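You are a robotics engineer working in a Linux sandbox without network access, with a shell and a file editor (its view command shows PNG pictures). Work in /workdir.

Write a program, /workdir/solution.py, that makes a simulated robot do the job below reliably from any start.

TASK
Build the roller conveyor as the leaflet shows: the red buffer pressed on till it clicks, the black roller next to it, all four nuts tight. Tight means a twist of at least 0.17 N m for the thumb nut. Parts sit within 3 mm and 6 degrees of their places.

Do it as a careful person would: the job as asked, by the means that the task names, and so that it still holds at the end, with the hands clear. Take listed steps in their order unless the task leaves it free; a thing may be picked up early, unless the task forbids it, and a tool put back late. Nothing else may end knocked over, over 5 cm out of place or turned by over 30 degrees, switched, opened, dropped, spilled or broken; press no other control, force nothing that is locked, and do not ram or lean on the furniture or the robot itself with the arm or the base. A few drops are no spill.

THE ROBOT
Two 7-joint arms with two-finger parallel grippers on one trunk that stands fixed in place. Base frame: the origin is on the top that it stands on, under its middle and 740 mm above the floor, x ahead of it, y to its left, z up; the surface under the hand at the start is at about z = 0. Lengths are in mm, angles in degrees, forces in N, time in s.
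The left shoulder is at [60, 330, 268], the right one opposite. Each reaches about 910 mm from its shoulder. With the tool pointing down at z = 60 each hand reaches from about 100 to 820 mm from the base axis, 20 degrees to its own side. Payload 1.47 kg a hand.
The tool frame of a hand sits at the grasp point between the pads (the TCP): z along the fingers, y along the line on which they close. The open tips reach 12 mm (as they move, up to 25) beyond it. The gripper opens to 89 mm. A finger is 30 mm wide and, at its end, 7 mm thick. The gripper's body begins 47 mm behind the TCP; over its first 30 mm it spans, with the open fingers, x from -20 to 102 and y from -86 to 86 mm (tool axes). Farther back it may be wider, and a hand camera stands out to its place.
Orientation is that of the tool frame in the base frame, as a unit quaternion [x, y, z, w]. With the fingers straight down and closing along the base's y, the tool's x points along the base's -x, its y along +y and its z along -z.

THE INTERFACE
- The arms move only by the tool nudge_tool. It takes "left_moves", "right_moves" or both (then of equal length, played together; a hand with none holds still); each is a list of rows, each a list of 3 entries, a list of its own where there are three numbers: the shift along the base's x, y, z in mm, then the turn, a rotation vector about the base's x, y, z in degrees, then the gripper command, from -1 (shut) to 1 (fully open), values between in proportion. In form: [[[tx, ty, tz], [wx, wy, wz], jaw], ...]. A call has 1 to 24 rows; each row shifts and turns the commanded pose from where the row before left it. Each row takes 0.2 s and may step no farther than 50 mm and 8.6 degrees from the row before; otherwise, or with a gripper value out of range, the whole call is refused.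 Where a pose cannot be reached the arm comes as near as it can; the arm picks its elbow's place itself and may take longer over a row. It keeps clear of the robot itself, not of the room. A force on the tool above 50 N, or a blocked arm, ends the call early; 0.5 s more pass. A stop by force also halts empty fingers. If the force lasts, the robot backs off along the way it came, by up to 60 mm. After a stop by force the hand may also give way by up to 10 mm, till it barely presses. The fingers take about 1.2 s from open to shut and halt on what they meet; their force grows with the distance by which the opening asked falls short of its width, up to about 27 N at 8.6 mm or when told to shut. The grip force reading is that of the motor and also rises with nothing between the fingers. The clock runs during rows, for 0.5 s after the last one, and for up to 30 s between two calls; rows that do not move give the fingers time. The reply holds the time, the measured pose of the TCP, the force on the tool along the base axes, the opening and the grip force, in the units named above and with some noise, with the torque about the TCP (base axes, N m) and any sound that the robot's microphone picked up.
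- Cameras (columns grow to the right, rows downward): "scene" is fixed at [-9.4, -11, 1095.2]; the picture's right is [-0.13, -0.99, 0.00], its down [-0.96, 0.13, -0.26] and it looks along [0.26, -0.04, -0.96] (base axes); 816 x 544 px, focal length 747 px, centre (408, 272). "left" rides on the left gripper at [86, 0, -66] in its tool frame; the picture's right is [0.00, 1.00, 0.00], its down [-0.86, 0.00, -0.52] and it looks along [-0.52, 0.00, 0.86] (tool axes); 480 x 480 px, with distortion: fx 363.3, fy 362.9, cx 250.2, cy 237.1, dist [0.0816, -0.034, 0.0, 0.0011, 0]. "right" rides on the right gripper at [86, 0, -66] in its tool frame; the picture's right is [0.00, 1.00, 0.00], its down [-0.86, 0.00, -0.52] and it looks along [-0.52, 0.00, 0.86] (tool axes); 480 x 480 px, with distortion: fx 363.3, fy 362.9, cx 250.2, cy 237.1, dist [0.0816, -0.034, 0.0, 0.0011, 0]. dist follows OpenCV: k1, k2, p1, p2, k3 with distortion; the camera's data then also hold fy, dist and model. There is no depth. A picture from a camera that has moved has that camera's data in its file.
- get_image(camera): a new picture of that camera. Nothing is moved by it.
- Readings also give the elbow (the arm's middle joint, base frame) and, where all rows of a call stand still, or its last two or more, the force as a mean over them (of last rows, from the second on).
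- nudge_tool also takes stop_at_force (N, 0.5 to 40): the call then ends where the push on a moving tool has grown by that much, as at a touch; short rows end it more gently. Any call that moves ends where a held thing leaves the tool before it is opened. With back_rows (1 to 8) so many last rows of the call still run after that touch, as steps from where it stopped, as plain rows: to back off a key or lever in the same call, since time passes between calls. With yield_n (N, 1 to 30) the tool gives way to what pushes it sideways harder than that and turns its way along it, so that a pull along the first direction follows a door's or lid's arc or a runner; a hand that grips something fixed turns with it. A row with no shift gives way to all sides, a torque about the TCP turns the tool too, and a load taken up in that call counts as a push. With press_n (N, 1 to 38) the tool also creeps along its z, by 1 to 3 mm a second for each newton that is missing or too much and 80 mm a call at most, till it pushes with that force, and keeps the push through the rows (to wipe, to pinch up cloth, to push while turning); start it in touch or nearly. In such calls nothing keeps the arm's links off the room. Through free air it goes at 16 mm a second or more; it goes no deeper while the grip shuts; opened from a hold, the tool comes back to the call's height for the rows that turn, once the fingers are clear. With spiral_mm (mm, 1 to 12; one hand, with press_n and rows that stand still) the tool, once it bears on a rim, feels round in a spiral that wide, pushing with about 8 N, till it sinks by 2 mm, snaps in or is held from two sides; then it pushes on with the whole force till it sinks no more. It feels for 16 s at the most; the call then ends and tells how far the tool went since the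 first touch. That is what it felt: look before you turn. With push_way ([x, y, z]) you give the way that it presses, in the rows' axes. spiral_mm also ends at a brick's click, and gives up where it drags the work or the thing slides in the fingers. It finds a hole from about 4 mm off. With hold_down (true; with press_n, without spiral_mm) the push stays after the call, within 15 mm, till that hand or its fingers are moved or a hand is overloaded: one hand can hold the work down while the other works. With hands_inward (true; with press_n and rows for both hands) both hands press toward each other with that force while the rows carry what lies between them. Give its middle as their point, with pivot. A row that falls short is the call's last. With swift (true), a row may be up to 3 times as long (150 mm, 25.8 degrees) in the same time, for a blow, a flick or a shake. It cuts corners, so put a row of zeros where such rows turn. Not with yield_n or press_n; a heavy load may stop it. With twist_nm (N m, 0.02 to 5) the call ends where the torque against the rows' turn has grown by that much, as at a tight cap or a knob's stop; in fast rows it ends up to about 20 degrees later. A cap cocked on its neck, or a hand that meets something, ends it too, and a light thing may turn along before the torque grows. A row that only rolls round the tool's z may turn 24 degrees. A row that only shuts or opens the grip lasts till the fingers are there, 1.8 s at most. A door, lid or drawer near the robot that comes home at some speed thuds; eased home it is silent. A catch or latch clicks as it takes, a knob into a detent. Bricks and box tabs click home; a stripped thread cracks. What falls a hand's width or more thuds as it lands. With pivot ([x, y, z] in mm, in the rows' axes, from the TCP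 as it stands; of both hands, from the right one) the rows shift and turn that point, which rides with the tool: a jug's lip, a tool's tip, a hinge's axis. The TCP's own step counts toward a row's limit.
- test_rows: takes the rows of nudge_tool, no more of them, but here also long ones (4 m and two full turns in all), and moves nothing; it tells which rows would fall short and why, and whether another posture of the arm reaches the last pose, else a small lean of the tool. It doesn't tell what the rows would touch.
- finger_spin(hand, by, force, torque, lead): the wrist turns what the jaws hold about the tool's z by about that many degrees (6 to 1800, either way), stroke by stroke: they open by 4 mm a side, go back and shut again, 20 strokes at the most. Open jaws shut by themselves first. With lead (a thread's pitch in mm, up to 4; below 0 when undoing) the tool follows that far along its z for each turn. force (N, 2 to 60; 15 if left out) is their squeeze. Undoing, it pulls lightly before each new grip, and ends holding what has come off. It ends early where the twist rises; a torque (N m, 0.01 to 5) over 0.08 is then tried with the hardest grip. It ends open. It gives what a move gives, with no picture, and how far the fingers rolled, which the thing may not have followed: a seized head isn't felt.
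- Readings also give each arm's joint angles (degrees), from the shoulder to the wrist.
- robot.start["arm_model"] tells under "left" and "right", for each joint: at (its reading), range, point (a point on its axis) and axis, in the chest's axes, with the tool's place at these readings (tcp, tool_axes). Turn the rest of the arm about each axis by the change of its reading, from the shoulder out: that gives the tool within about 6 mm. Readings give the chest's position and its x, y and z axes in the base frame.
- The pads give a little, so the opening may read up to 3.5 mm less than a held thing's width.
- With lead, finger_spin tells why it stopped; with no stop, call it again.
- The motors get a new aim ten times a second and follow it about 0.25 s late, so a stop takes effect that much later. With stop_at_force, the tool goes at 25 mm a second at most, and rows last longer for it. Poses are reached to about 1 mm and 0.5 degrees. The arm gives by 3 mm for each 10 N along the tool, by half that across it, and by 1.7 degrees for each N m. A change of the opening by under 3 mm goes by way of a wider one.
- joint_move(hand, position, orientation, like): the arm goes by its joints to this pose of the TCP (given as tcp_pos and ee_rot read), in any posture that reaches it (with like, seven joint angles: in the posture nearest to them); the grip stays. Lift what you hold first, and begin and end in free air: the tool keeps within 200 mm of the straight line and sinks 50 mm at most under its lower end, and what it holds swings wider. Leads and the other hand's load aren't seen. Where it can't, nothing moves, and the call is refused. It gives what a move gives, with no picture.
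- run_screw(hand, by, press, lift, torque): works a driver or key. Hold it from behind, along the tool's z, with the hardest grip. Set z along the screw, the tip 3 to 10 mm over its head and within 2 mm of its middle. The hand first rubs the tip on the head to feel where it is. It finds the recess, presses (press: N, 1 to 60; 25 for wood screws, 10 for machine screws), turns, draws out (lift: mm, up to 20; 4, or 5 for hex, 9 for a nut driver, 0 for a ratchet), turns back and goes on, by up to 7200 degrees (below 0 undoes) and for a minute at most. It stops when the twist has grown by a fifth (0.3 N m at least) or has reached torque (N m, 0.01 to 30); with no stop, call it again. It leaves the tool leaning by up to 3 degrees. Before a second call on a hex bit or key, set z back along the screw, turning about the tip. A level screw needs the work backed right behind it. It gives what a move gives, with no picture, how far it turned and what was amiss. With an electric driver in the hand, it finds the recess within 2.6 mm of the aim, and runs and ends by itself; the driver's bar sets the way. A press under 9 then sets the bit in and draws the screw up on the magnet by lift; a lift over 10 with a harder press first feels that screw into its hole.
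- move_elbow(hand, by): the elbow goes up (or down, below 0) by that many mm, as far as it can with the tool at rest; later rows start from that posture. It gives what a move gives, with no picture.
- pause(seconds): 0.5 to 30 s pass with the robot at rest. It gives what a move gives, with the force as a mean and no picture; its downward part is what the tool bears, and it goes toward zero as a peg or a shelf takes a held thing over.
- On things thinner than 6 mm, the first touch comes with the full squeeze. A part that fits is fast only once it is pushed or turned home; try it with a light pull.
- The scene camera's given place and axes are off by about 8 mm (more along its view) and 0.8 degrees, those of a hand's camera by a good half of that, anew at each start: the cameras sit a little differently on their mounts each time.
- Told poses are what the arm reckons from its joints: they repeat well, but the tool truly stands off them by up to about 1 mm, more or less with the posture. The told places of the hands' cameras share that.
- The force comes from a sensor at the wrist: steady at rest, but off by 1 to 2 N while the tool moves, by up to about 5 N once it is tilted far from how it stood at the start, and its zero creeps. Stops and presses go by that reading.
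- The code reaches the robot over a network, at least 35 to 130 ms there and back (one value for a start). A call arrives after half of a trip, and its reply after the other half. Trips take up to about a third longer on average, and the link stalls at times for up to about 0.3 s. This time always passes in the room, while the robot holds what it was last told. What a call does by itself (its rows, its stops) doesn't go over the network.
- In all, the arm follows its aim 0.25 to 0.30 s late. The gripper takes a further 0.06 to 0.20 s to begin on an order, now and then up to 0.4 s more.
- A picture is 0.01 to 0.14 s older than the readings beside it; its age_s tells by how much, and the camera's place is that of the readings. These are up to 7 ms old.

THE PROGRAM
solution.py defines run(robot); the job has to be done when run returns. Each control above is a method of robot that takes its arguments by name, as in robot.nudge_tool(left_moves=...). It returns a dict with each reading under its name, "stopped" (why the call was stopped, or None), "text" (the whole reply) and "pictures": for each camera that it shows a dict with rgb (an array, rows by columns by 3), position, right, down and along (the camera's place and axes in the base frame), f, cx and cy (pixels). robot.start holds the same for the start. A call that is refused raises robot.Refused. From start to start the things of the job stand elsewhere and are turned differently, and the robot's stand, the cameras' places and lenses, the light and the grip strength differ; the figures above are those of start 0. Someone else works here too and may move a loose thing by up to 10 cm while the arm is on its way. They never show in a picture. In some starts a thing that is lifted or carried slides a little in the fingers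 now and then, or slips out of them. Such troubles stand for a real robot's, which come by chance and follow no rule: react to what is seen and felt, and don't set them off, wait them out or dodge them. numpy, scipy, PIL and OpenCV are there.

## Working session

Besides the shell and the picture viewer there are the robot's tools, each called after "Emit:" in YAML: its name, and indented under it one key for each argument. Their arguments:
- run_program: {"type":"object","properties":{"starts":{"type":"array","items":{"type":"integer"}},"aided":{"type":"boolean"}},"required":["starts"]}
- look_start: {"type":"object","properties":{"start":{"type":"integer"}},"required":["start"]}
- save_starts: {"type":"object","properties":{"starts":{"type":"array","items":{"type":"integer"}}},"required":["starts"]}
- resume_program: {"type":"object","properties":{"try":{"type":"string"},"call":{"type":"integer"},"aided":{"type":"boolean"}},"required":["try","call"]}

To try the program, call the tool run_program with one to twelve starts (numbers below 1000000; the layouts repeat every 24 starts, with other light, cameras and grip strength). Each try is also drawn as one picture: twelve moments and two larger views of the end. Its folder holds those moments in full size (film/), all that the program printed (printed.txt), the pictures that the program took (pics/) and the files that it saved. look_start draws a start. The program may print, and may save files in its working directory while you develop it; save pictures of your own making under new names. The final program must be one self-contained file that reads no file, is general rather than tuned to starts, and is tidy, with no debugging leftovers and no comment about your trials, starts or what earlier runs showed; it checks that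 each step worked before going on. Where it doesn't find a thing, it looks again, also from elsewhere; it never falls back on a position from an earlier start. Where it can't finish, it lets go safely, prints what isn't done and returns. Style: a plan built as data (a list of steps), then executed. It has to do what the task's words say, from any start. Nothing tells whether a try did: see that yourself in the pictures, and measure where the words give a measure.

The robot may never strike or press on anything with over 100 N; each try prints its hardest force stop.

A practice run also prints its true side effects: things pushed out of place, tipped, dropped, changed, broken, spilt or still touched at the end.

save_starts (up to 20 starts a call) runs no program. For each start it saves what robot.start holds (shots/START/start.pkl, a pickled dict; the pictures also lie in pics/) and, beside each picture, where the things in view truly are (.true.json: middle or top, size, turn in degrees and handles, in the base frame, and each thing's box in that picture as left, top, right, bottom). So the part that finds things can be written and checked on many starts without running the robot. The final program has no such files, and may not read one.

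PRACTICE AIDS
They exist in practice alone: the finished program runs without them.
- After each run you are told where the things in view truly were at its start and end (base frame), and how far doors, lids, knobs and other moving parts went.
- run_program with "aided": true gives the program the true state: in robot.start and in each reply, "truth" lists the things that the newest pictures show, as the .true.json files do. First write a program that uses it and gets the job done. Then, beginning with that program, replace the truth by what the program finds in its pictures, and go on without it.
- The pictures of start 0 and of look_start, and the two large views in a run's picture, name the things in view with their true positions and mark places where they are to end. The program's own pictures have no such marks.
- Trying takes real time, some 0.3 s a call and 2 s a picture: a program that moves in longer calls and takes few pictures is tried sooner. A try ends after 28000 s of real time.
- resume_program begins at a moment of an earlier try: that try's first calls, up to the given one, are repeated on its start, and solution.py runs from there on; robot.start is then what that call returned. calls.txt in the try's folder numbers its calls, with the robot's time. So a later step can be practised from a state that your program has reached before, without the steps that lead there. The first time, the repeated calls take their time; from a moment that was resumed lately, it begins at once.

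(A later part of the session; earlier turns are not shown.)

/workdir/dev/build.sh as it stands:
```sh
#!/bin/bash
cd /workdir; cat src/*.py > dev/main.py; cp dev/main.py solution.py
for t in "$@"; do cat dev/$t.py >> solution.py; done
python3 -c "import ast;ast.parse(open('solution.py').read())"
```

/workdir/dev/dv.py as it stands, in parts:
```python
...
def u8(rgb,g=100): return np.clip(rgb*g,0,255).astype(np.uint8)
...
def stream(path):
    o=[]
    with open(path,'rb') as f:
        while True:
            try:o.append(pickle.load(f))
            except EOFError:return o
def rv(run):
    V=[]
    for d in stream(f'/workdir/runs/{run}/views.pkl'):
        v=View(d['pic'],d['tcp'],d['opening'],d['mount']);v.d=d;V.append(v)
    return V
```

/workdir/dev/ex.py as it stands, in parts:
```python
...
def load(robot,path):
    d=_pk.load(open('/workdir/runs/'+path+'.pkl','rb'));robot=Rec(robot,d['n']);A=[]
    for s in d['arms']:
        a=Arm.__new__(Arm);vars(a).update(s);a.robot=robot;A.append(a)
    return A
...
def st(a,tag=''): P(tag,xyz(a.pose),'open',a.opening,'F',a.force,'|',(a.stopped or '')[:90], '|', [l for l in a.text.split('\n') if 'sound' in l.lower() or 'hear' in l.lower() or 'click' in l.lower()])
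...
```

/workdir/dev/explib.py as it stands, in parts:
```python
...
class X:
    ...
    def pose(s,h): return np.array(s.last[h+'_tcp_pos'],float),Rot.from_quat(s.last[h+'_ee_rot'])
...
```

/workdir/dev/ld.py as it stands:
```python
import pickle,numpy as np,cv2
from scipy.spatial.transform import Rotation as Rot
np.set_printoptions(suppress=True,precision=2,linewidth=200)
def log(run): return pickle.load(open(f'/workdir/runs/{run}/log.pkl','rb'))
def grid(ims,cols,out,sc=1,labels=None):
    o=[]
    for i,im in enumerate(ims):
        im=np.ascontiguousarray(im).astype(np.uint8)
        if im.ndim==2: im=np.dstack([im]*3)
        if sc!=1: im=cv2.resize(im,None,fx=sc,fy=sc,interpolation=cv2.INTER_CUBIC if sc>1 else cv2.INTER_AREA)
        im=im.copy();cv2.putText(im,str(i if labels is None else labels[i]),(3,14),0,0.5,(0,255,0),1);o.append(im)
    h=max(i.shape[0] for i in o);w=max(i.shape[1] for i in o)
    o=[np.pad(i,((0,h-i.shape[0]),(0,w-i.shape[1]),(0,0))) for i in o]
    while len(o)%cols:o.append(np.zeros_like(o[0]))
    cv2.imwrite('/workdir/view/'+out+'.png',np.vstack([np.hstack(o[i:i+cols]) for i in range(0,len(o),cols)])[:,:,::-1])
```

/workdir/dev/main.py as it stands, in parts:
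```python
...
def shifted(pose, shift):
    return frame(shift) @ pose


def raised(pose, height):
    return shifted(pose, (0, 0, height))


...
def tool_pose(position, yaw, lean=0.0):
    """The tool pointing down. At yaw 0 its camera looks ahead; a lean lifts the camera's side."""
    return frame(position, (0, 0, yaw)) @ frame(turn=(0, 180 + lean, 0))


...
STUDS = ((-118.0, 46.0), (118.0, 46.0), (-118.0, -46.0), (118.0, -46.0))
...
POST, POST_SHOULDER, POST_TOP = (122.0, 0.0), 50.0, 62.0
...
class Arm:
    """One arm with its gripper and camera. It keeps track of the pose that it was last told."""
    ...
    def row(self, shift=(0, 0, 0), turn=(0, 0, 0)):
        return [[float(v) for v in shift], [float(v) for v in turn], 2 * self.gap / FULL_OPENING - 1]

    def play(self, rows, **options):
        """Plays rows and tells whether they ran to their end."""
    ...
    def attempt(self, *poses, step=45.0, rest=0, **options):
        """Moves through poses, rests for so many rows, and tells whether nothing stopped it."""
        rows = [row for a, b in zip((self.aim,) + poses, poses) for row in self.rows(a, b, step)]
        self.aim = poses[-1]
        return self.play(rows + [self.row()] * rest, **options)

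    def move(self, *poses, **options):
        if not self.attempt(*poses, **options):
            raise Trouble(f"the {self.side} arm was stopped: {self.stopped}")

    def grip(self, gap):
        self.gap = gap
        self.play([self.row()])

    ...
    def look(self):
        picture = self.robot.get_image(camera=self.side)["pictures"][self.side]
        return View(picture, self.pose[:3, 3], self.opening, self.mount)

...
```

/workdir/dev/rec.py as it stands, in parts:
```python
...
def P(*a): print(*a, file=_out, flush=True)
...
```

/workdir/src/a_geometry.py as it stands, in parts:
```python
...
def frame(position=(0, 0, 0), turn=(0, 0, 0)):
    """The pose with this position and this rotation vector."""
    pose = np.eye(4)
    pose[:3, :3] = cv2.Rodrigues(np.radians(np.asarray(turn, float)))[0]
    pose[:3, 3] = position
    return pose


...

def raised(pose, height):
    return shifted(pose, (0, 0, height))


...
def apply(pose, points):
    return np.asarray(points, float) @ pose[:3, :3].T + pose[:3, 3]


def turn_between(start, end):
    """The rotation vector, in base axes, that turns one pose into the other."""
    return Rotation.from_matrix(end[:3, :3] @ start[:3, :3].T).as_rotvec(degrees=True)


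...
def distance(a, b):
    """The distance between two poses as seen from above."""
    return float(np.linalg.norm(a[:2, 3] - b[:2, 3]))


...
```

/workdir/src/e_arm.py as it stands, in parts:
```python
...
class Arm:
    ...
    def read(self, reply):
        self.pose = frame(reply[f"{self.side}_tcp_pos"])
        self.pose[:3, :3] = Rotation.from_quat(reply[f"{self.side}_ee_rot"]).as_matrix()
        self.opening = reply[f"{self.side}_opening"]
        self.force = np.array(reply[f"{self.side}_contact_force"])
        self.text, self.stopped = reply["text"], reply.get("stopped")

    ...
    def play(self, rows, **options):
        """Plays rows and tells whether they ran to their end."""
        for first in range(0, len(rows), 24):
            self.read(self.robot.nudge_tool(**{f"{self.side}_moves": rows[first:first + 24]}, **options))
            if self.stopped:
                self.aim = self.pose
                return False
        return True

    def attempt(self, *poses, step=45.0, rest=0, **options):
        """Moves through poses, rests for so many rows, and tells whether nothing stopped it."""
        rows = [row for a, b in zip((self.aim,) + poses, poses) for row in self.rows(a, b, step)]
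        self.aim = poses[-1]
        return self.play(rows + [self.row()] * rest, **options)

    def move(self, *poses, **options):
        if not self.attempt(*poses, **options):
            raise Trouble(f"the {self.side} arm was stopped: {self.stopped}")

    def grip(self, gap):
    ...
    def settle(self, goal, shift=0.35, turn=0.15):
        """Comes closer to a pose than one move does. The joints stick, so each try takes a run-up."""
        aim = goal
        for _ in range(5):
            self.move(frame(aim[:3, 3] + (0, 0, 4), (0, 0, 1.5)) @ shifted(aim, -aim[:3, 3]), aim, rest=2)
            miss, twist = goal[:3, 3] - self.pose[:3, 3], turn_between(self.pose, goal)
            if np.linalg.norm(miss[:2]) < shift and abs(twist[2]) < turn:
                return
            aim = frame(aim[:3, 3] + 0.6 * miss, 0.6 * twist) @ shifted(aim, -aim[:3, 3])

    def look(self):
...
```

View /workdir/view/a.png

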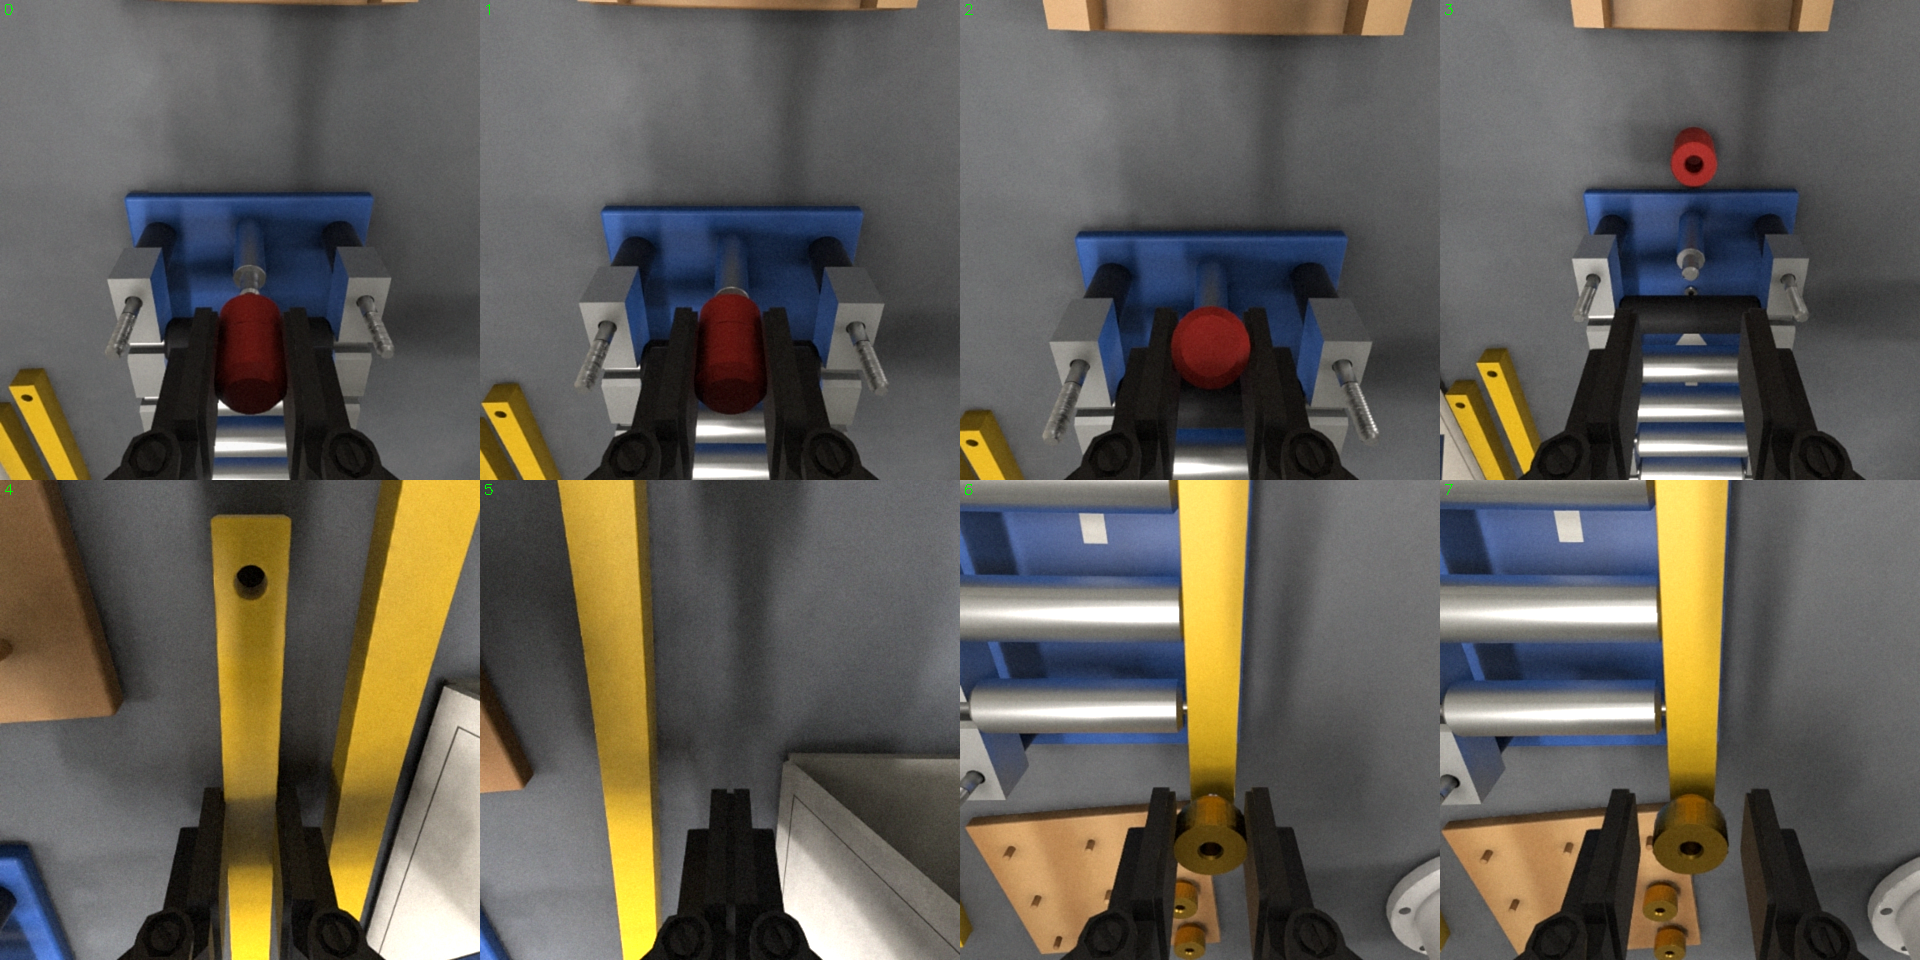

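```bash
cd /workdir/dev; python3 - <<'E'
from dv import *
C=stream('/workdir/runs/011_start21/calls.pkl')
for i,(n,k,r) in enumerate(C):
    if n=='nudge_tool' and r['left_tcp_pos'][0]>440 and r['left_tcp_pos'][2]<65:
        print(i,r['clock'],r['left_tcp_pos'],r['left_contact_force'],r['left_moment'],r.get('left_mean force'),len(k['left_moves']),r['stopped'] and r['stopped'][:30], r['left_joint angles'],r['left_elbow'])
V=rv('011_start21')
grid([u8(V[i].rgb) for i in (6,13)],2,'b')
E
ls /workdir/runs/011_start21/film; grep -n "leaflet" -A12 /workdir/shots/*/pics/*.true.json | head -40 | cut -c1-400
```

```text
27 402.4 [447.0, 204.2, 50.1] [0.2, -0.3, -0.3] [0.06, 0.03, 0.0] None 4 None [44.1, 8.2, -25.5, 141.8, 6.9, 31.0, 103.8] [138.9, 284.2, 551.0]
28 404.1 [447.2, 204.0, 31.3] [-0.1, -0.2, 0.4] [0.04, 0.03, 0.0] [-1.19, -0.45, 2.87] 6 stopped in row 6 (left hand):  [43.2, 11.5, -24.1, 142.0, 10.2, 27.8, 101.5] [151.8, 273.1, 546.1]
29 405.5 [447.1, 204.0, 31.4] [-0.3, 0.4, 1.6] [-0.26, 0.04, -0.07] [-0.01, -0.16, 0.51] 1 None [43.2, 11.5, -24.1, 142.0, 10.1, 27.9, 101.5] [151.8, 273.1, 546.1]
31 407.4 [445.9, 205.0, 58.6] [0.0, -0.3, -0.7] [0.08, 0.01, 0.01] [0.04, -0.2, -0.6] 6 None [44.2, 6.5, -25.8, 142.0, 5.3, 32.3, 105.0] [133.1, 291.0, 554.0]
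49 429.1 [481.3, 240.3, 48.9] [0.3, -0.2, -0.1] [0.05, 0.04, 0.01] None 4 None [36.9, 12.3, -24.3, 136.7, 9.6, 32.5, 95.0] [159.9, 281.9, 543.9]
50 430.4 [480.9, 239.6, 41.8] [0.1, -0.2, 0.0] [0.03, 0.01, 0.0] None 6 stopped in row 3 (left hand):  [39.6, 13.7, -26.7, 136.9, 12.0, 31.4, 93.3] [163.1, 275.0, 542.0]
51 431.8 [480.9, 239.7, 41.8] [0.1, -0.4, -0.1] [0.07, 0.01, 0.01] [0.09, -0.32, -0.07] 1 None [39.6, 13.7, -26.7, 136.9, 12.0, 31.4, 93.3] [164.1, 275.0, 541.9]
53 433.5 [481.8, 239.6, 58.9] [0.1, -0.5, -0.3] [0.09, 0.0, 0.0] [0.15, -0.44, -0.24] 5 None [40.3, 11.0, -27.8, 136.5, 9.3, 34.0, 95.2] [153.0, 282.9, 547.1]
00_146s.png
01_164s.png
02_184s.png
03_206s.png
04_229s.png
05_257s.png
06_287s.png
07_324s.png
08_365s.png
09_407s.png
10_452s.png
11_517s.png
```

View /workdir/runs/011_start21/film.png

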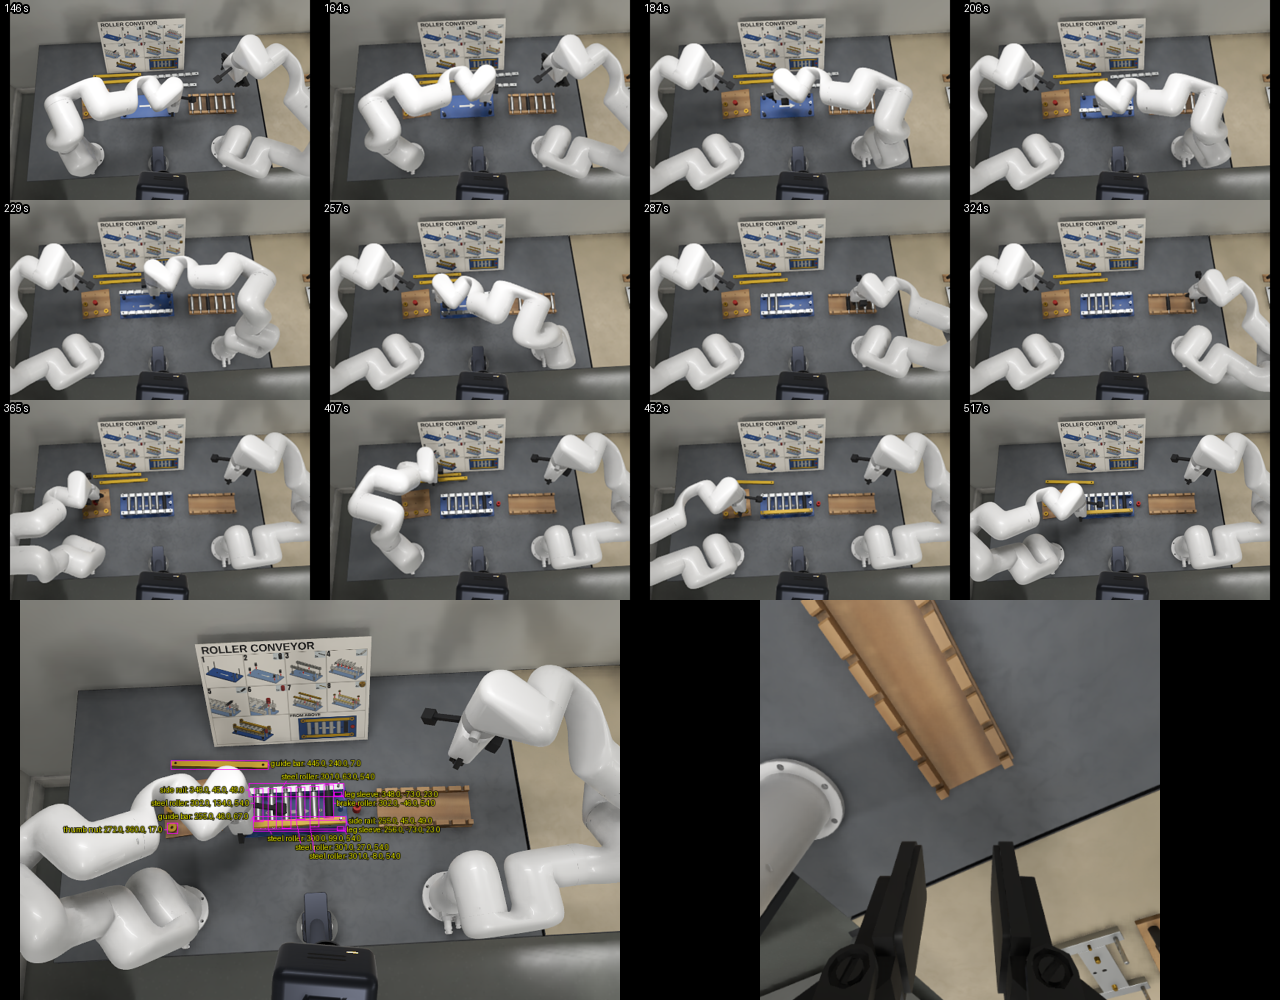

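```bash
cd /workdir && cat > dev/e4.py <<'E'
def run(robot):
    A=load(robot,'011_start21/buffer');robot=A[0].robot;robot.n=0
    L,R=Arm(robot,'left'),Arm(robot,'right');L.mount,R.mount=A[0].mount,A[1].mount
    a=L
    def mo(a): P('   moment',a.text.split(a.side+'_moment')[1].split('\n')[0],[l for l in a.text.split('\n') if a.side+'_mean' in l or a.side+'_joint' in l])
    R.move(tool_pose((330,-330,300),-60))
    for p,yw in (((447.2,204),271),((481.5,240),270)):
        a.gap=28;T=tool_pose((*p,27),yw)
        a.move(raised(a.aim,max(0,160-a.aim[2,3])),raised(T,130),raised(T,25));a.look()
        a.attempt(T,step=5,rest=2,stop_at_force=5);st(a,'down');mo(a)
        a.play([a.row()]*6,press_n=5);st(a,'press');mo(a);a.look();a.aim=a.pose
    a.move(raised(a.aim,130))
    # board: grip a sleeve low and pull sideways
    T=tool_pose((333,261,40),90);a.gap=30
    a.move(raised(T,110),raised(T,40));a.move(T,step=15);a.grip(0);st(a,'grip');a.look()
    a.attempt(shifted(T,(0,15,0)),step=3,rest=2,stop_at_force=8);st(a,'drag');mo(a);a.look();a.grip(30);a.move(raised(a.aim,110),rest=2);a.look()
    # photo of the gripper
    a.gap=28
    a.move(tool_pose((330,150,200),270));a.move(tool_pose((330,60,130),270,70),rest=2);st(a,'flat')
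    R.move(tool_pose((330,-40,330),-270),rest=3);R.look('gripper')
    R.move(tool_pose((330,-330,300),-180))
    a.move(tool_pose((330,250,250),270))
    a=R;a.gap=28;T=tool_pose((297,-191,35),-181)
    a.move(raised(T,100),raised(T,30));a.move(T,step=15);a.grip(0);st(a,'grip');a.look()
    a.attempt(shifted(T,(15,0,0)),step=3,rest=2,stop_at_force=10);st(a,'drag');mo(a);a.look();a.grip(28);a.move(raised(a.aim,110),rest=2);a.look()
E
dev/build.sh rec ex e4
```

```text
(no output)
```

Emit:
run_program:
  starts: [21]

```text
start 21: the program crashed; ended at 54 s after 30 calls; force stops 1, the hardest at 50 N; side effects: rc roller3 is still touched; picture: runs/012_start21/film.png
truly, at the start (base frame, mm): leg sleeve middle [333.0, 261.0, 24.0], turned -85.0 degrees; leg sleeve middle [375.0, 369.0, 24.0], turned -85.0 degrees; leg sleeve middle [380.0, 318.0, 24.0], turned -85.0 degrees; leg sleeve middle [385.0, 266.0, 24.0], turned -85.0 degrees; side rail middle [406.0, -94.0, 11.0], turned -92.0 degrees; guide bar middle [447.0, 165.0, 7.0], turned -89.0 degrees; side rail middle [463.0, -110.0, 11.0], turned -88.0 degrees; guide bar middle [482.0, 200.0, 7.0], turned -90.0 degrees; steel roller middle [297.0, -191.0, 18.0], turned -91.0 degrees; steel roller middle [296.0, -233.0, 18.0], turned -91.0 degrees; steel roller middle [295.0, -317.0, 18.0], turned -91.0 degrees; steel roller middle [294.0, -359.0, 18.0], turned -91.0 degrees; steel roller middle [293.0, -401.0, 18.0], turned -91.0 degrees; brake roller middle [295.0, -275.0, 18.0], turned -91.0 degrees; thumb nut middle [272.0, 360.0, 17.0], turned -85.0 degrees; thumb nut middle [277.0, 308.0, 17.0], turned -85.0 degrees
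truly, at the end (base frame, mm): leg sleeve middle [334.0, 275.0, 24.0], turned -83.0 degrees; leg sleeve middle [374.0, 383.0, 24.0], turned -83.0 degrees; leg sleeve middle [380.0, 331.0, 24.0], turned -84.0 degrees; leg sleeve middle [386.0, 279.0, 24.0], turned -84.0 degrees; side rail middle [406.0, -94.0, 11.0], turned -92.0 degrees; guide bar middle [447.0, 165.0, 7.0], turned -89.0 degrees; side rail middle [463.0, -110.0, 11.0], turned -88.0 degrees; guide bar middle [482.0, 200.0, 7.0], turned -90.0 degrees; steel roller middle [297.0, -191.0, 18.0], turned -91.0 degrees; steel roller middle [296.0, -233.0, 18.0], turned -91.0 degrees; steel roller middle [295.0, -317.0, 18.0], turned -91.0 degrees; steel roller middle [294.0, -359.0, 18.0], turned -91.0 degrees; steel roller middle [293.0, -401.0, 18.0], turned -91.0 degrees; brake roller middle [296.0, -275.0, 18.0], turned -91.0 degrees; thumb nut middle [270.0, 370.0, 17.0], turned -82.0 degrees; thumb nut middle [277.0, 318.0, 17.0], turned -82.0 degrees
Traceback (most recent call last):
  File "solution.py", line 617, in run
    a.move(raised(T,100),raised(T,30));a.move(T,step=15);a.grip(0);st(a,'grip');a.look()
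    ~~~~~~^^^^^^^^^^^^^^^^^^^^^^^^^^^^
  File "solution.py", line 478, in move
    raise Trouble(f"the {self.side} arm was stopped: {self.stopped}")
<run_path>.Trouble: the right arm was stopped: stopped in row 7 (right hand): the force on the tool passed its limit at 50 N (the readings are from after the stop); the commanded pose is now the measured one
```

```bash
cd /workdir; cat runs/012*/out.txt | cut -c1-230; cd dev; python3 - <<'E'
from dv import *
V=rv('012_start21')
grid([u8(V[i].rgb) for i in (1,2,3,4,5,7,8,9)],4,'a')
E
```

```text
  view 0  left [446.5  205.1   53.4  -89.03] 28.3
down [447.8  205.1   31.2  -89.03] open 28.1 F [-0.1  0.   0.8] | stopped in row 6 (left hand): the force on the tool changed by as much as was asked; the c | []
   moment : [0.02, 0.0, 0.0] ['left_joint angles: [8.0, 10.6, 9.4, 142.2, -3.5, 27.3, 111.3]']
press [448.2  205.    31.1  -89.03] open 28.1 F [-2.   0.6  5. ] |  | []
   moment : [0.03, -0.09, 0.03] ['left_mean force: [-1.9, 0.77, 4.82]', 'left_joint angles: [8.1, 10.6, 9.3, 142.3, -3.7, 26.9, 111.5]']
  view 1  left [448.2  205.    31.1  -89.03] 28.1
  view 2  left [481.9  240.4   50.4  -90.08] 28.3
down [481.2  239.8   42.2  -90.16] open 28.3 F [0.  0.2 0. ] | stopped in row 4 (left hand): the force on the tool changed by as much as was asked; the c | []
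   moment : [-0.03, 0.0, 0.0] ['left_joint angles: [5.5, 12.2, 6.3, 137.1, -2.2, 30.9, 103.5]']
press [480.8  239.9   39.8  -90.16] open 28.1 F [-1.1 -0.2  1.6] |  | []
   moment : [0.03, -0.17, 0.0] ['left_mean force: [-2.68, 0.17, 4.01]', 'left_joint angles: [5.6, 12.2, 6.2, 137.7, -2.5, 29.5, 103.7]']
  view 3  left [480.8  239.9   39.8  -90.16] 28.1
grip [333.6  262.2   39.1   90.41] open 18.0 F [0.2 0.  0.1] |  | []
  view 4  left [333.6  262.2   39.1   90.41] 18.0
drag [334.2  276.7   38.8   90.16] open 18.0 F [ 0.6 -3.9  0.9] |  | []
   moment : [-0.06, 0.02, 0.01] ['left_mean force: [0.47, -3.89, 0.94]', 'left_joint angles: [26.4, -12.8, -18.1, 168.1, -9.6, 23.4, -72.3]']
  view 5  left [334.2  276.7   38.8   90.16] 18.0
  view 6  left [333.5  277.5  148.9   90.16] 30.0
flat [331.7   61.8  128.6  -89.08] open 28.1 F [0.3 0.4 1.3] |  | []
  view 7 gripper right [ 330.1  -227.9   310.4  -133.69] 88.8Traceback (most recent call last):
  File "<stdin>", line 3, in <module>
IndexError: list index out of range
```

View /workdir/view/a.png

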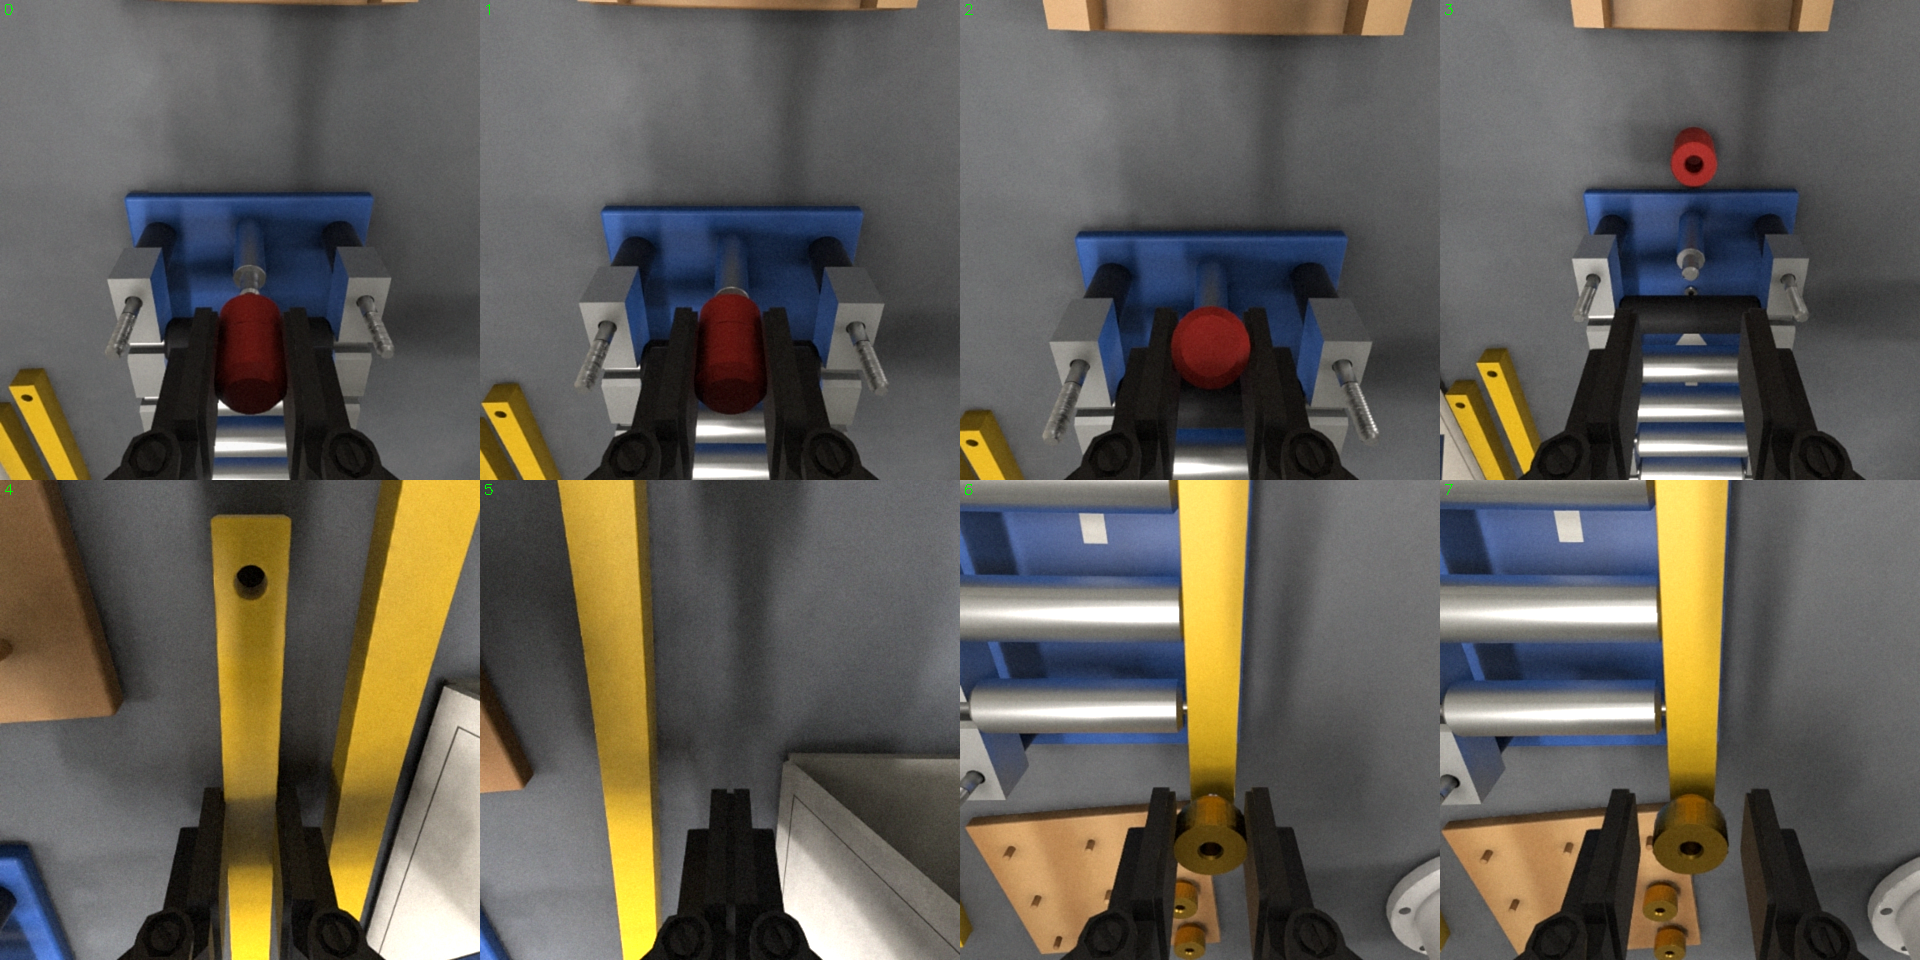

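```bash
cd /workdir/dev; python3 - <<'E'
from dv import *
V=rv('012_start21')
grid([u8(V[i].rgb) for i in (1,2,3,7)],4,'a')
C=stream('/workdir/runs/012_start21/calls.pkl')
for n,k,r in C[-6:]:
    print(n,r.get('right_tcp_pos'),[l for l in r['text'].split('\n') if not l.startswith(('left_','right_','chest','clock'))], r.get('stopped'))
E
grep -h -o '"name": "leaflet"[^}]*' /workdir/shots/*/pics/*.true.json | head -3 | cut -c1-300; python3 - <<'E'
import json,glob
for f in sorted(glob.glob('/workdir/shots/*/pics/*.true.json')):
    for t in json.load(open(f))['things']:
        if t['name'] in('leaflet','peg board','roller cradle') or 'buffer' in t['name']: print(f.split('/')[3],t['name'],t['centre'],t['size'],t['yaw'])
E
```

```text
nudge_tool [330.2, -227.8, 310.4] ['right hand out of reach, approached as far as the arm can: row 10 (row 10: the arm would meet the other arm; short by 12.0 mm and 8.0 degrees)', "right joints allow a turn about the tool's z of: [0.0, -80.0]"] None
nudge_tool [330.1, -227.9, 310.4] ['right hand out of reach, approached as far as the arm can: row 1 (row 1: the arm would meet the other arm; short by 12.0 mm and 8.0 degrees)', "right joints allow a turn about the tool's z of: [0.0, -80.0]"] None
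get_image None ['taken'] None
nudge_tool [330.4, -518.7, 280.6] ["right joints allow a turn about the tool's z of: [360.0, -80.0]"] None
nudge_tool [330.1, -519.0, 280.0] ["left joints allow a turn about the tool's z of: [360.0, -110.0]"] None
nudge_tool [296.2, -377.0, 52.7] ["right joints allow a turn about the tool's z of: [340.0, -70.0]", 'stops so far: 1, the hardest at 50 N', 'stopped in row 7 (right hand): the force on the tool passed its limit at 50 N (the readings are from after the stop); the commanded pose is now the measured one'] stopped in row 7 (right hand): the force on the tool passed its limit at 50 N (the readings are from after the stop); the commanded pose is now the measured one
```

View /workdir/view/a.png

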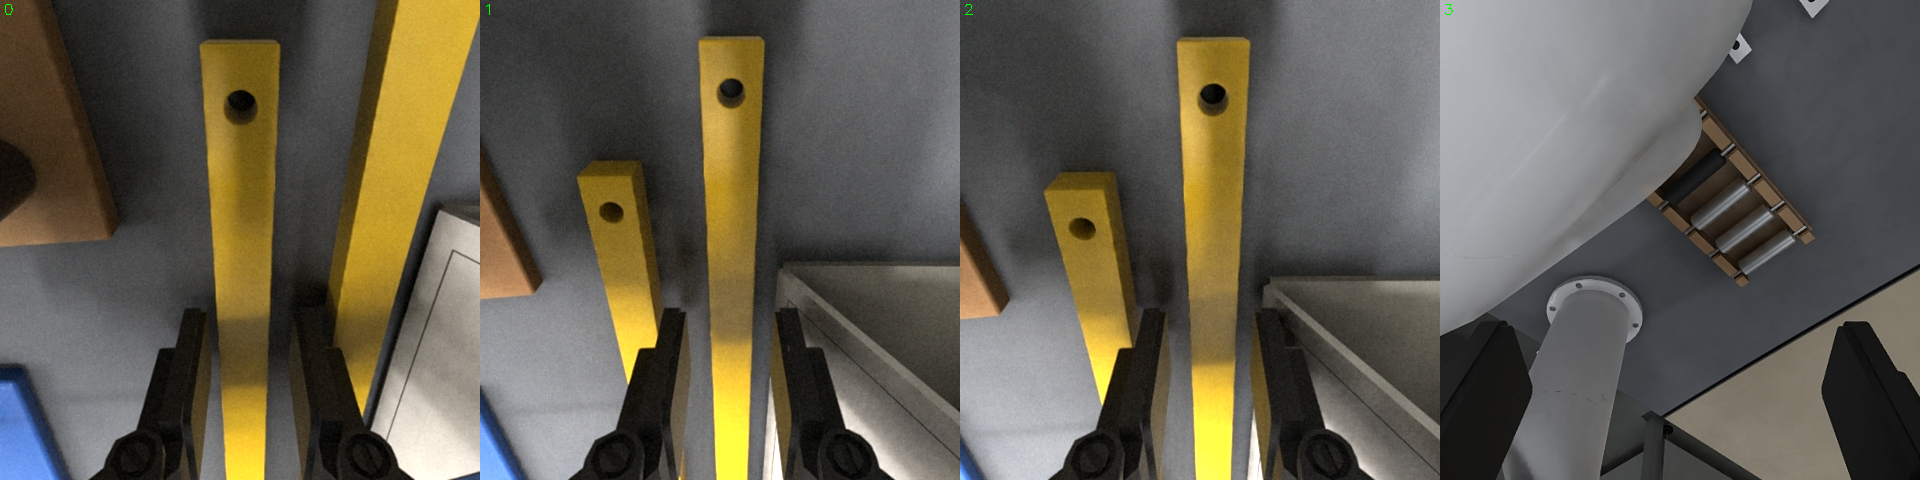

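```bash
cd /workdir && python3 - <<'E'
s=open('src/e_arm.py').read()
s=s.replace('''        self.aim = poses[-1]
        return self.play(rows + [self.row()] * rest, **options)
''','''        self.aim = poses[-1]
        if not self.play(rows + [self.row()] * rest, **options):
            return False
        drift = self.pose[:3, 3] - self.aim[:3, 3]
        self.aim = nudged(self.aim, 0.3 * drift, 0.3 * turn_between(self.aim, self.pose))
        return True
''')
s=s.replace('''            if self.stopped:
                self.aim = self.pose
                return False
''','''            if "out of reach" in self.text:
                self.stopped = "out of reach"
            if self.stopped:
                self.aim = self.pose
                return False
''')
s=s.replace('''        aim = goal
        for _ in range(5):
            self.move(frame(aim[:3, 3] + (0, 0, 4), (0, 0, 1.5)) @ shifted(aim, -aim[:3, 3]), aim, rest=2)
            miss, twist = goal[:3, 3] - self.pose[:3, 3], turn_between(self.pose, goal)
            if np.linalg.norm(miss[:2]) < shift and abs(twist[2]) < turn:
                return
            aim = frame(aim[:3, 3] + 0.6 * miss, 0.6 * twist) @ shifted(aim, -aim[:3, 3])
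''','''        for _ in range(5):
            self.move(nudged(goal, (0, 0, 4), (0, 0, 1.5)), goal, rest=2)
            if distance(goal, self.pose) < shift and abs(turn_between(self.pose, goal)[2]) < turn:
                return
''')
open('src/e_arm.py','w').write(s)
s=open('src/a_geometry.py').read()
s=s.replace('''def raised(''','''def nudged(pose, shift, turn):
    """A pose shifted, and turned about its own origin, both in base axes."""
    return frame(pose[:3, 3] + shift, turn) @ shifted(pose, -pose[:3, 3])


def raised(''')
open('src/a_geometry.py','w').write(s)
E
cat > dev/e5.py <<'E'
def extra(a): return [l[:200] for l in a.text.split('\n') if not l.startswith(('left_','right_','chest','clock','left joints'))]
def run(robot):
    A=load(robot,'011_start21/buffer');robot=A[0].robot;robot.n=0
    L,R=Arm(robot,'left'),Arm(robot,'right');L.mount,R.mount=A[0].mount,A[1].mount;L.plate=A[0].plate
    a=L;R.move(tool_pose((330,-330,300),-60))
    a.gap=34;T=tool_pose((328.3,313,41.5),90)
    a.move(raised(T,110),raised(T,40),rest=3);a.look('buffer before')
    a.move(raised(T,20),rest=3);a.look('buffer before')
    a.move(T,step=15,rest=2);st(a,'down');a.grip(0);st(a,'grip');a.look();dy=a.pose[1,3]-313.2;a.attempt(raised(T,35),step=8);st(a,'lift')
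    G=shifted(tool_pose(apply(a.plate,(*POST,62+32.5+2)),90),(0,dy,0))
    a.move(raised(T,100),raised(G,45),raised(G,10),step=30,rest=3);a.look('over')
    for off in (-1.6,1.6,-1.1,1.1,0):
        a.move(shifted(G,(0,off,0)));a.settle(shifted(G,(0,off,0)));st(a,'settled %s'%off)
        a.attempt(raised(a.aim,-16),step=2,stop_at_force=3);st(a,'touch')
    a.look('touch')
    for f in (8,14,20,26,32):
        a.play([a.row()]*6,press_n=f);st(a,'press%d'%f);P(extra(a))
    a.look('pressed');a.aim=a.pose
    a.attempt(raised(a.aim,-1),step=1);a.read(robot.pause(seconds=0.5));st(a,'rest')
    a.attempt(raised(a.aim,14),step=1,stop_at_force=3);st(a,'unload');a.attempt(raised(a.aim,14),step=1,stop_at_force=3);st(a,'pull');P(extra(a))
    a.grip(34);a.move(raised(a.aim,50),step=25,rest=2);st(a,'up');a.look('after')
    S=apply(a.plate,(*STUDS[2],0));a.gap=22
    for dx,dy in [(d,0) for d in (22,25,29,34,39,44,49,54,60,68)]+[(0,d) for d in (0,24,40,70,95,-24,-34,-44)]:
        T=tool_pose((S[0]-dx,S[1]+dy,112),90)
        if dx>=44 or dy: T=raised(T,-45 if abs(dy)<25 and dx<50 else -45)
        a.move(raised(a.aim,max(0,T[2,3]-a.aim[2,3]) if dx!=0 or dy!=0 else 115-a.aim[2,3]),*([raised(T,48)] if (dx,dy)==(0,0) else []),T)
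        ok=a.attempt(raised(T,29-T[2,3]),step=5,stop_at_force=2.5,rest=1)
        P('probe',dx,dy,'rel',(a.pose[:3,3]-S).round(1),'behind tcp',round(86-a.pose[2,3],1),'free' if ok else '',a.force)
        a.move(raised(a.aim,8))
    a.move(raised(a.aim,120))
E
dev/build.sh rec ex e5
```

```text
(no output)
```

Emit:
run_program:
  starts: [21]

```text
start 21: the program ran to its end; ended at 141 s after 104 calls; force stops 3, the hardest at 50 N; side effects: none; picture: runs/013_start21/film.png
truly, at the start (base frame, mm): leg sleeve middle [333.0, 261.0, 24.0], turned -85.0 degrees; leg sleeve middle [375.0, 369.0, 24.0], turned -85.0 degrees; leg sleeve middle [380.0, 318.0, 24.0], turned -85.0 degrees; leg sleeve middle [385.0, 266.0, 24.0], turned -85.0 degrees; side rail middle [406.0, -94.0, 11.0], turned -92.0 degrees; guide bar middle [447.0, 165.0, 7.0], turned -89.0 degrees; side rail middle [463.0, -110.0, 11.0], turned -88.0 degrees; guide bar middle [482.0, 200.0, 7.0], turned -90.0 degrees; steel roller middle [297.0, -191.0, 18.0], turned -91.0 degrees; steel roller middle [296.0, -233.0, 18.0], turned -91.0 degrees; steel roller middle [295.0, -317.0, 18.0], turned -91.0 degrees; steel roller middle [294.0, -359.0, 18.0], turned -91.0 degrees; steel roller middle [293.0, -401.0, 18.0], turned -91.0 degrees; brake roller middle [295.0, -275.0, 18.0], turned -91.0 degrees; thumb nut middle [272.0, 360.0, 17.0], turned -85.0 degrees; thumb nut middle [277.0, 308.0, 17.0], turned -85.0 degrees
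truly, at the end (base frame, mm): side rail middle [406.0, -94.0, 11.0], turned -92.0 degrees; guide bar middle [447.0, 165.0, 7.0], turned -89.0 degrees; side rail middle [463.0, -110.0, 11.0], turned -88.0 degrees; guide bar middle [482.0, 200.0, 7.0], turned -90.0 degrees; steel roller middle [297.0, -191.0, 18.0], turned -91.0 degrees; steel roller middle [296.0, -233.0, 18.0], turned -91.0 degrees; steel roller middle [295.0, -317.0, 18.0], turned -91.0 degrees; steel roller middle [294.0, -359.0, 18.0], turned -91.0 degrees; steel roller middle [293.0, -401.0, 18.0], turned -91.0 degrees; brake roller middle [295.0, -275.0, 18.0], turned -91.0 degrees; thumb nut middle [277.0, 308.0, 17.0], turned -85.0 degrees; thumb nut middle [324.0, 364.0, 17.0], turned -85.0 degrees; end buffer middle [302.0, -77.0, 66.0], turned -78.0 degrees; peg board middle [329.0, 313.0, 9.0], turned -85.0 degrees; roller cradle middle [295.0, -296.0, 12.0], turned -91.0 degrees; leaflet middle [596.0, 45.0, 133.0], turned -90.0 degrees
```

```bash
cd /workdir; cat runs/013*/out.txt | cut -c1-130; cat > dev/e6.py <<'E'
def extra(a): return [l[:300] for l in a.text.split('\n') if not l.startswith(('left_','right_','chest','clock'))]
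def mo(a): P('   moment',a.text.split(a.side+'_moment')[1].split('\n')[0],a.text.split('\n')[0])
def run(robot):
    L,R=load(robot,'011_start21/spun');a=L;a.aim=a.pose;a.gap=35
    a.move(tool_pose(a.pose[:3,3],285),rest=1);st(a,'wound');mo(a)
    for k in range(4):
        a.gap=0;rows=[a.row()]+[a.row((0,0,-24/360),(0,0,-24))]*11
        a.gap=32;rows+=[a.row()]+[a.row((0,0,0),(0,0,24))]*11
        ok=a.play(rows,twist_nm=0.1);st(a,'stroke');mo(a);P(extra(a));a.look()
    a.aim=a.pose;a.move(tool_pose(a.pose[:3,3],150),rest=1)
    a.read(a.robot.finger_spin(hand='left',by=720,lead=1.0,torque=0.25));st(a,'spin');mo(a);P(extra(a));a.look('spun')
    a.aim=a.pose;a.gap=35
    for tw in (0.2,0.3,0.45,0.7):
        a.grip(0);st(a,'shut');mo(a)
        a.play([a.row((0,0,0),(0,0,-2))]*20,twist_nm=tw);st(a,'twist %s'%tw);mo(a);P(extra(a));a.grip(34)
    a.aim=a.pose;a.move(raised(a.aim,50),rest=2);a.look()
E
dev/build.sh rec ex e6
```

```text
  view 0 buffer before left [328.   313.2   82.2   89.84] 34.1
  view 1 buffer before left [328.1  313.3   62.4   89.84] 34.1
down [328.6  313.1   41.6   89.92] open 34.1 F [ 0.2 -0.1  0.2] |  | []
grip [328.6  313.1   41.6   89.92] open 22.1 F [0.  0.  0.4] |  | []
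  view 2  left [328.6  313.1   41.6   89.92] 22.1
lift [328.9  313.    77.2   89.92] open 22.1 F [-0.1  0.   0.1] |  | []
  view 3 over left [301.2 -77.5 106.3  90. ] 22.1
settled -1.6 [301.9 -78.8  96.6  90. ] open 22.1 F [ 0.3 -0.2  0. ] |  | []
touch [302.1 -79.2  95.2  90. ] open 22.1 F [0.2 0.  0.5] | stopped in row 3 (left hand): the force on the tool changed by as much
settled 1.6 [301.6  -75.6   96.3   89.92] open 22.1 F [ 0.1  0.2 -0.2] |  | []
touch [301.9  -76.4   83.3   89.92] open 22.1 F [ 1.2 -4.1 -2.5] | stopped in row 8 (left hand): the force on the tool changed by 
settled -1.1 [301.7  -78.6   96.6   90.16] open 22.1 F [0.  0.  0.2] |  | []
touch [301.8  -78.4   94.9   90.16] open 22.1 F [0.1 0.4 0.5] | stopped in row 3 (left hand): the force on the tool changed by as 
settled 1.1 [302.1  -76.1   96.5   89.92] open 22.1 F [ 0.  -0.1  0. ] |  | []
touch [302.   -76.3   83.5   89.92] open 22.1 F [ 0.2  0.1 -1.3] | stopped in row 8 (left hand): the force on the tool changed by 
settled 0 [302.   -77.6   97.    90.08] open 22.1 F [0.2 0.  0. ] |  | []
touch [302.   -77.3   93.9   90.08] open 22.1 F [0.1 0.4 0.5] | stopped in row 4 (left hand): the force on the tool changed by as 
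  view 4 touch left [302.   -77.3   93.9   90.08] 22.1
press8 [302.3  -77.3   93.4   90.08] open 22.1 F [-1.4  3.2  6.7] |  | []
[]
press14 [302.1  -77.3   83.4   90.08] open 21.6 F [-2.1  5.6 10.3] |  | []
[]
press20 [302.  -77.1  82.7  90. ] open 21.6 F [-4.5  9.5 19.2] |  | ['heard: snap']
['heard: snap']
press26 [301.8  -78.6   78.6   89.68] open 21.6 F [-5.3  8.5 22.5] |  | []
[]
press32 [302.   -80.7   71.9   89.68] open 21.1 F [-8.4 11.  33.2] |  | []
[]
  view 5 pressed left [302.   -80.7   71.9   89.68] 21.1
rest [302.   -80.8   71.7   89.68] open 21.1 F [-9.  11.9 35.4] |  | []
unload [301.9 -80.8  71.7  89.6] open 21.1 F [0.3 0.3 0.9] | stopped in row 6 (left hand): the force on the tool changed by as muc
pull [301.9 -80.8  71.7  89.6] open 21.1 F [ 0.1  0.1 -0.3] | stopped in row 3 (left hand): the force on the tool changed by as mu
["stopped in row 3 (left hand): the force on the tool changed by as much as was asked; the commanded pose now lies on the row's li
up [301.6 -80.8 121.6  89.6] open 34.3 F [ 0.2  0.  -0.1] |  | []
  view 6 after left [301.6 -80.8 121.6  89.6] 34.3
probe 22 0 rel [-21.5   0.1 103.9] behind tcp -17.9  [-0.3  0.7  1.2]
probe 25 0 rel [-24.5  -0.  103.9] behind tcp -17.9  [ 0.4 -0.1  0.5]
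probe 29 0 rel [-29.2  -0.4  69.6] behind tcp 16.4  [-0.9  0.4  0.4]
probe 34 0 rel [-34.4   0.5  63.4] behind tcp 22.6  [-2.2  1.   1.1]
probe 39 0 rel [-39.1  -0.2  59. ] behind tcp 27.0  [-2.4  0.7  1.9]
probe 44 0 rel [-43.3   0.2  55.3] behind tcp 30.7  [-0.4  0.3  0.9]
probe 49 0 rel [-49.    0.1  52.4] behind tcp 33.6  [-0.5  0.2  0.2]
probe 54 0 rel [-54.4  -0.   50.3] behind tcp 35.7  [ 0.1 -0.4  0.4]
probe 60 0 rel [-60.2  -0.   47.4] behind tcp 38.6  [-0.3  0.5  0.3]
probe 68 0 rel [-67.2  -0.6  30. ] behind tcp 56.0 free [0.2 0.  0.1]
probe 0 0 rel [-0.1 -0.5 39.9] behind tcp 46.1  [-0.8  0.6  1. ]
probe 0 24 rel [-0.2 24.  40.2] behind tcp 45.8  [-0.6  0.2  0.2]
probe 0 40 rel [ 0.4 39.6 28.8] behind tcp 57.2 free [ 0.1 -0.1  0.2]
probe 0 70 rel [ 0.4 70.  49.1] behind tcp 36.9  [ 0.3 -0.1  0.1]
probe 0 95 rel [-0.1 95.5 50. ] behind tcp 36.0  [-1.   0.2  1.5]
probe 0 -24 rel [  0.8 -24.5  33.4] behind tcp 52.6  [0.1 0.  0.9]
probe 0 -34 rel [  0.7 -34.8  33.5] behind tcp 52.5  [ 0.  -0.2  0.8]
probe 0 -44 rel [  0.5 -44.1  33.3] behind tcp 52.7  [-0.3  0.   1. ]
```

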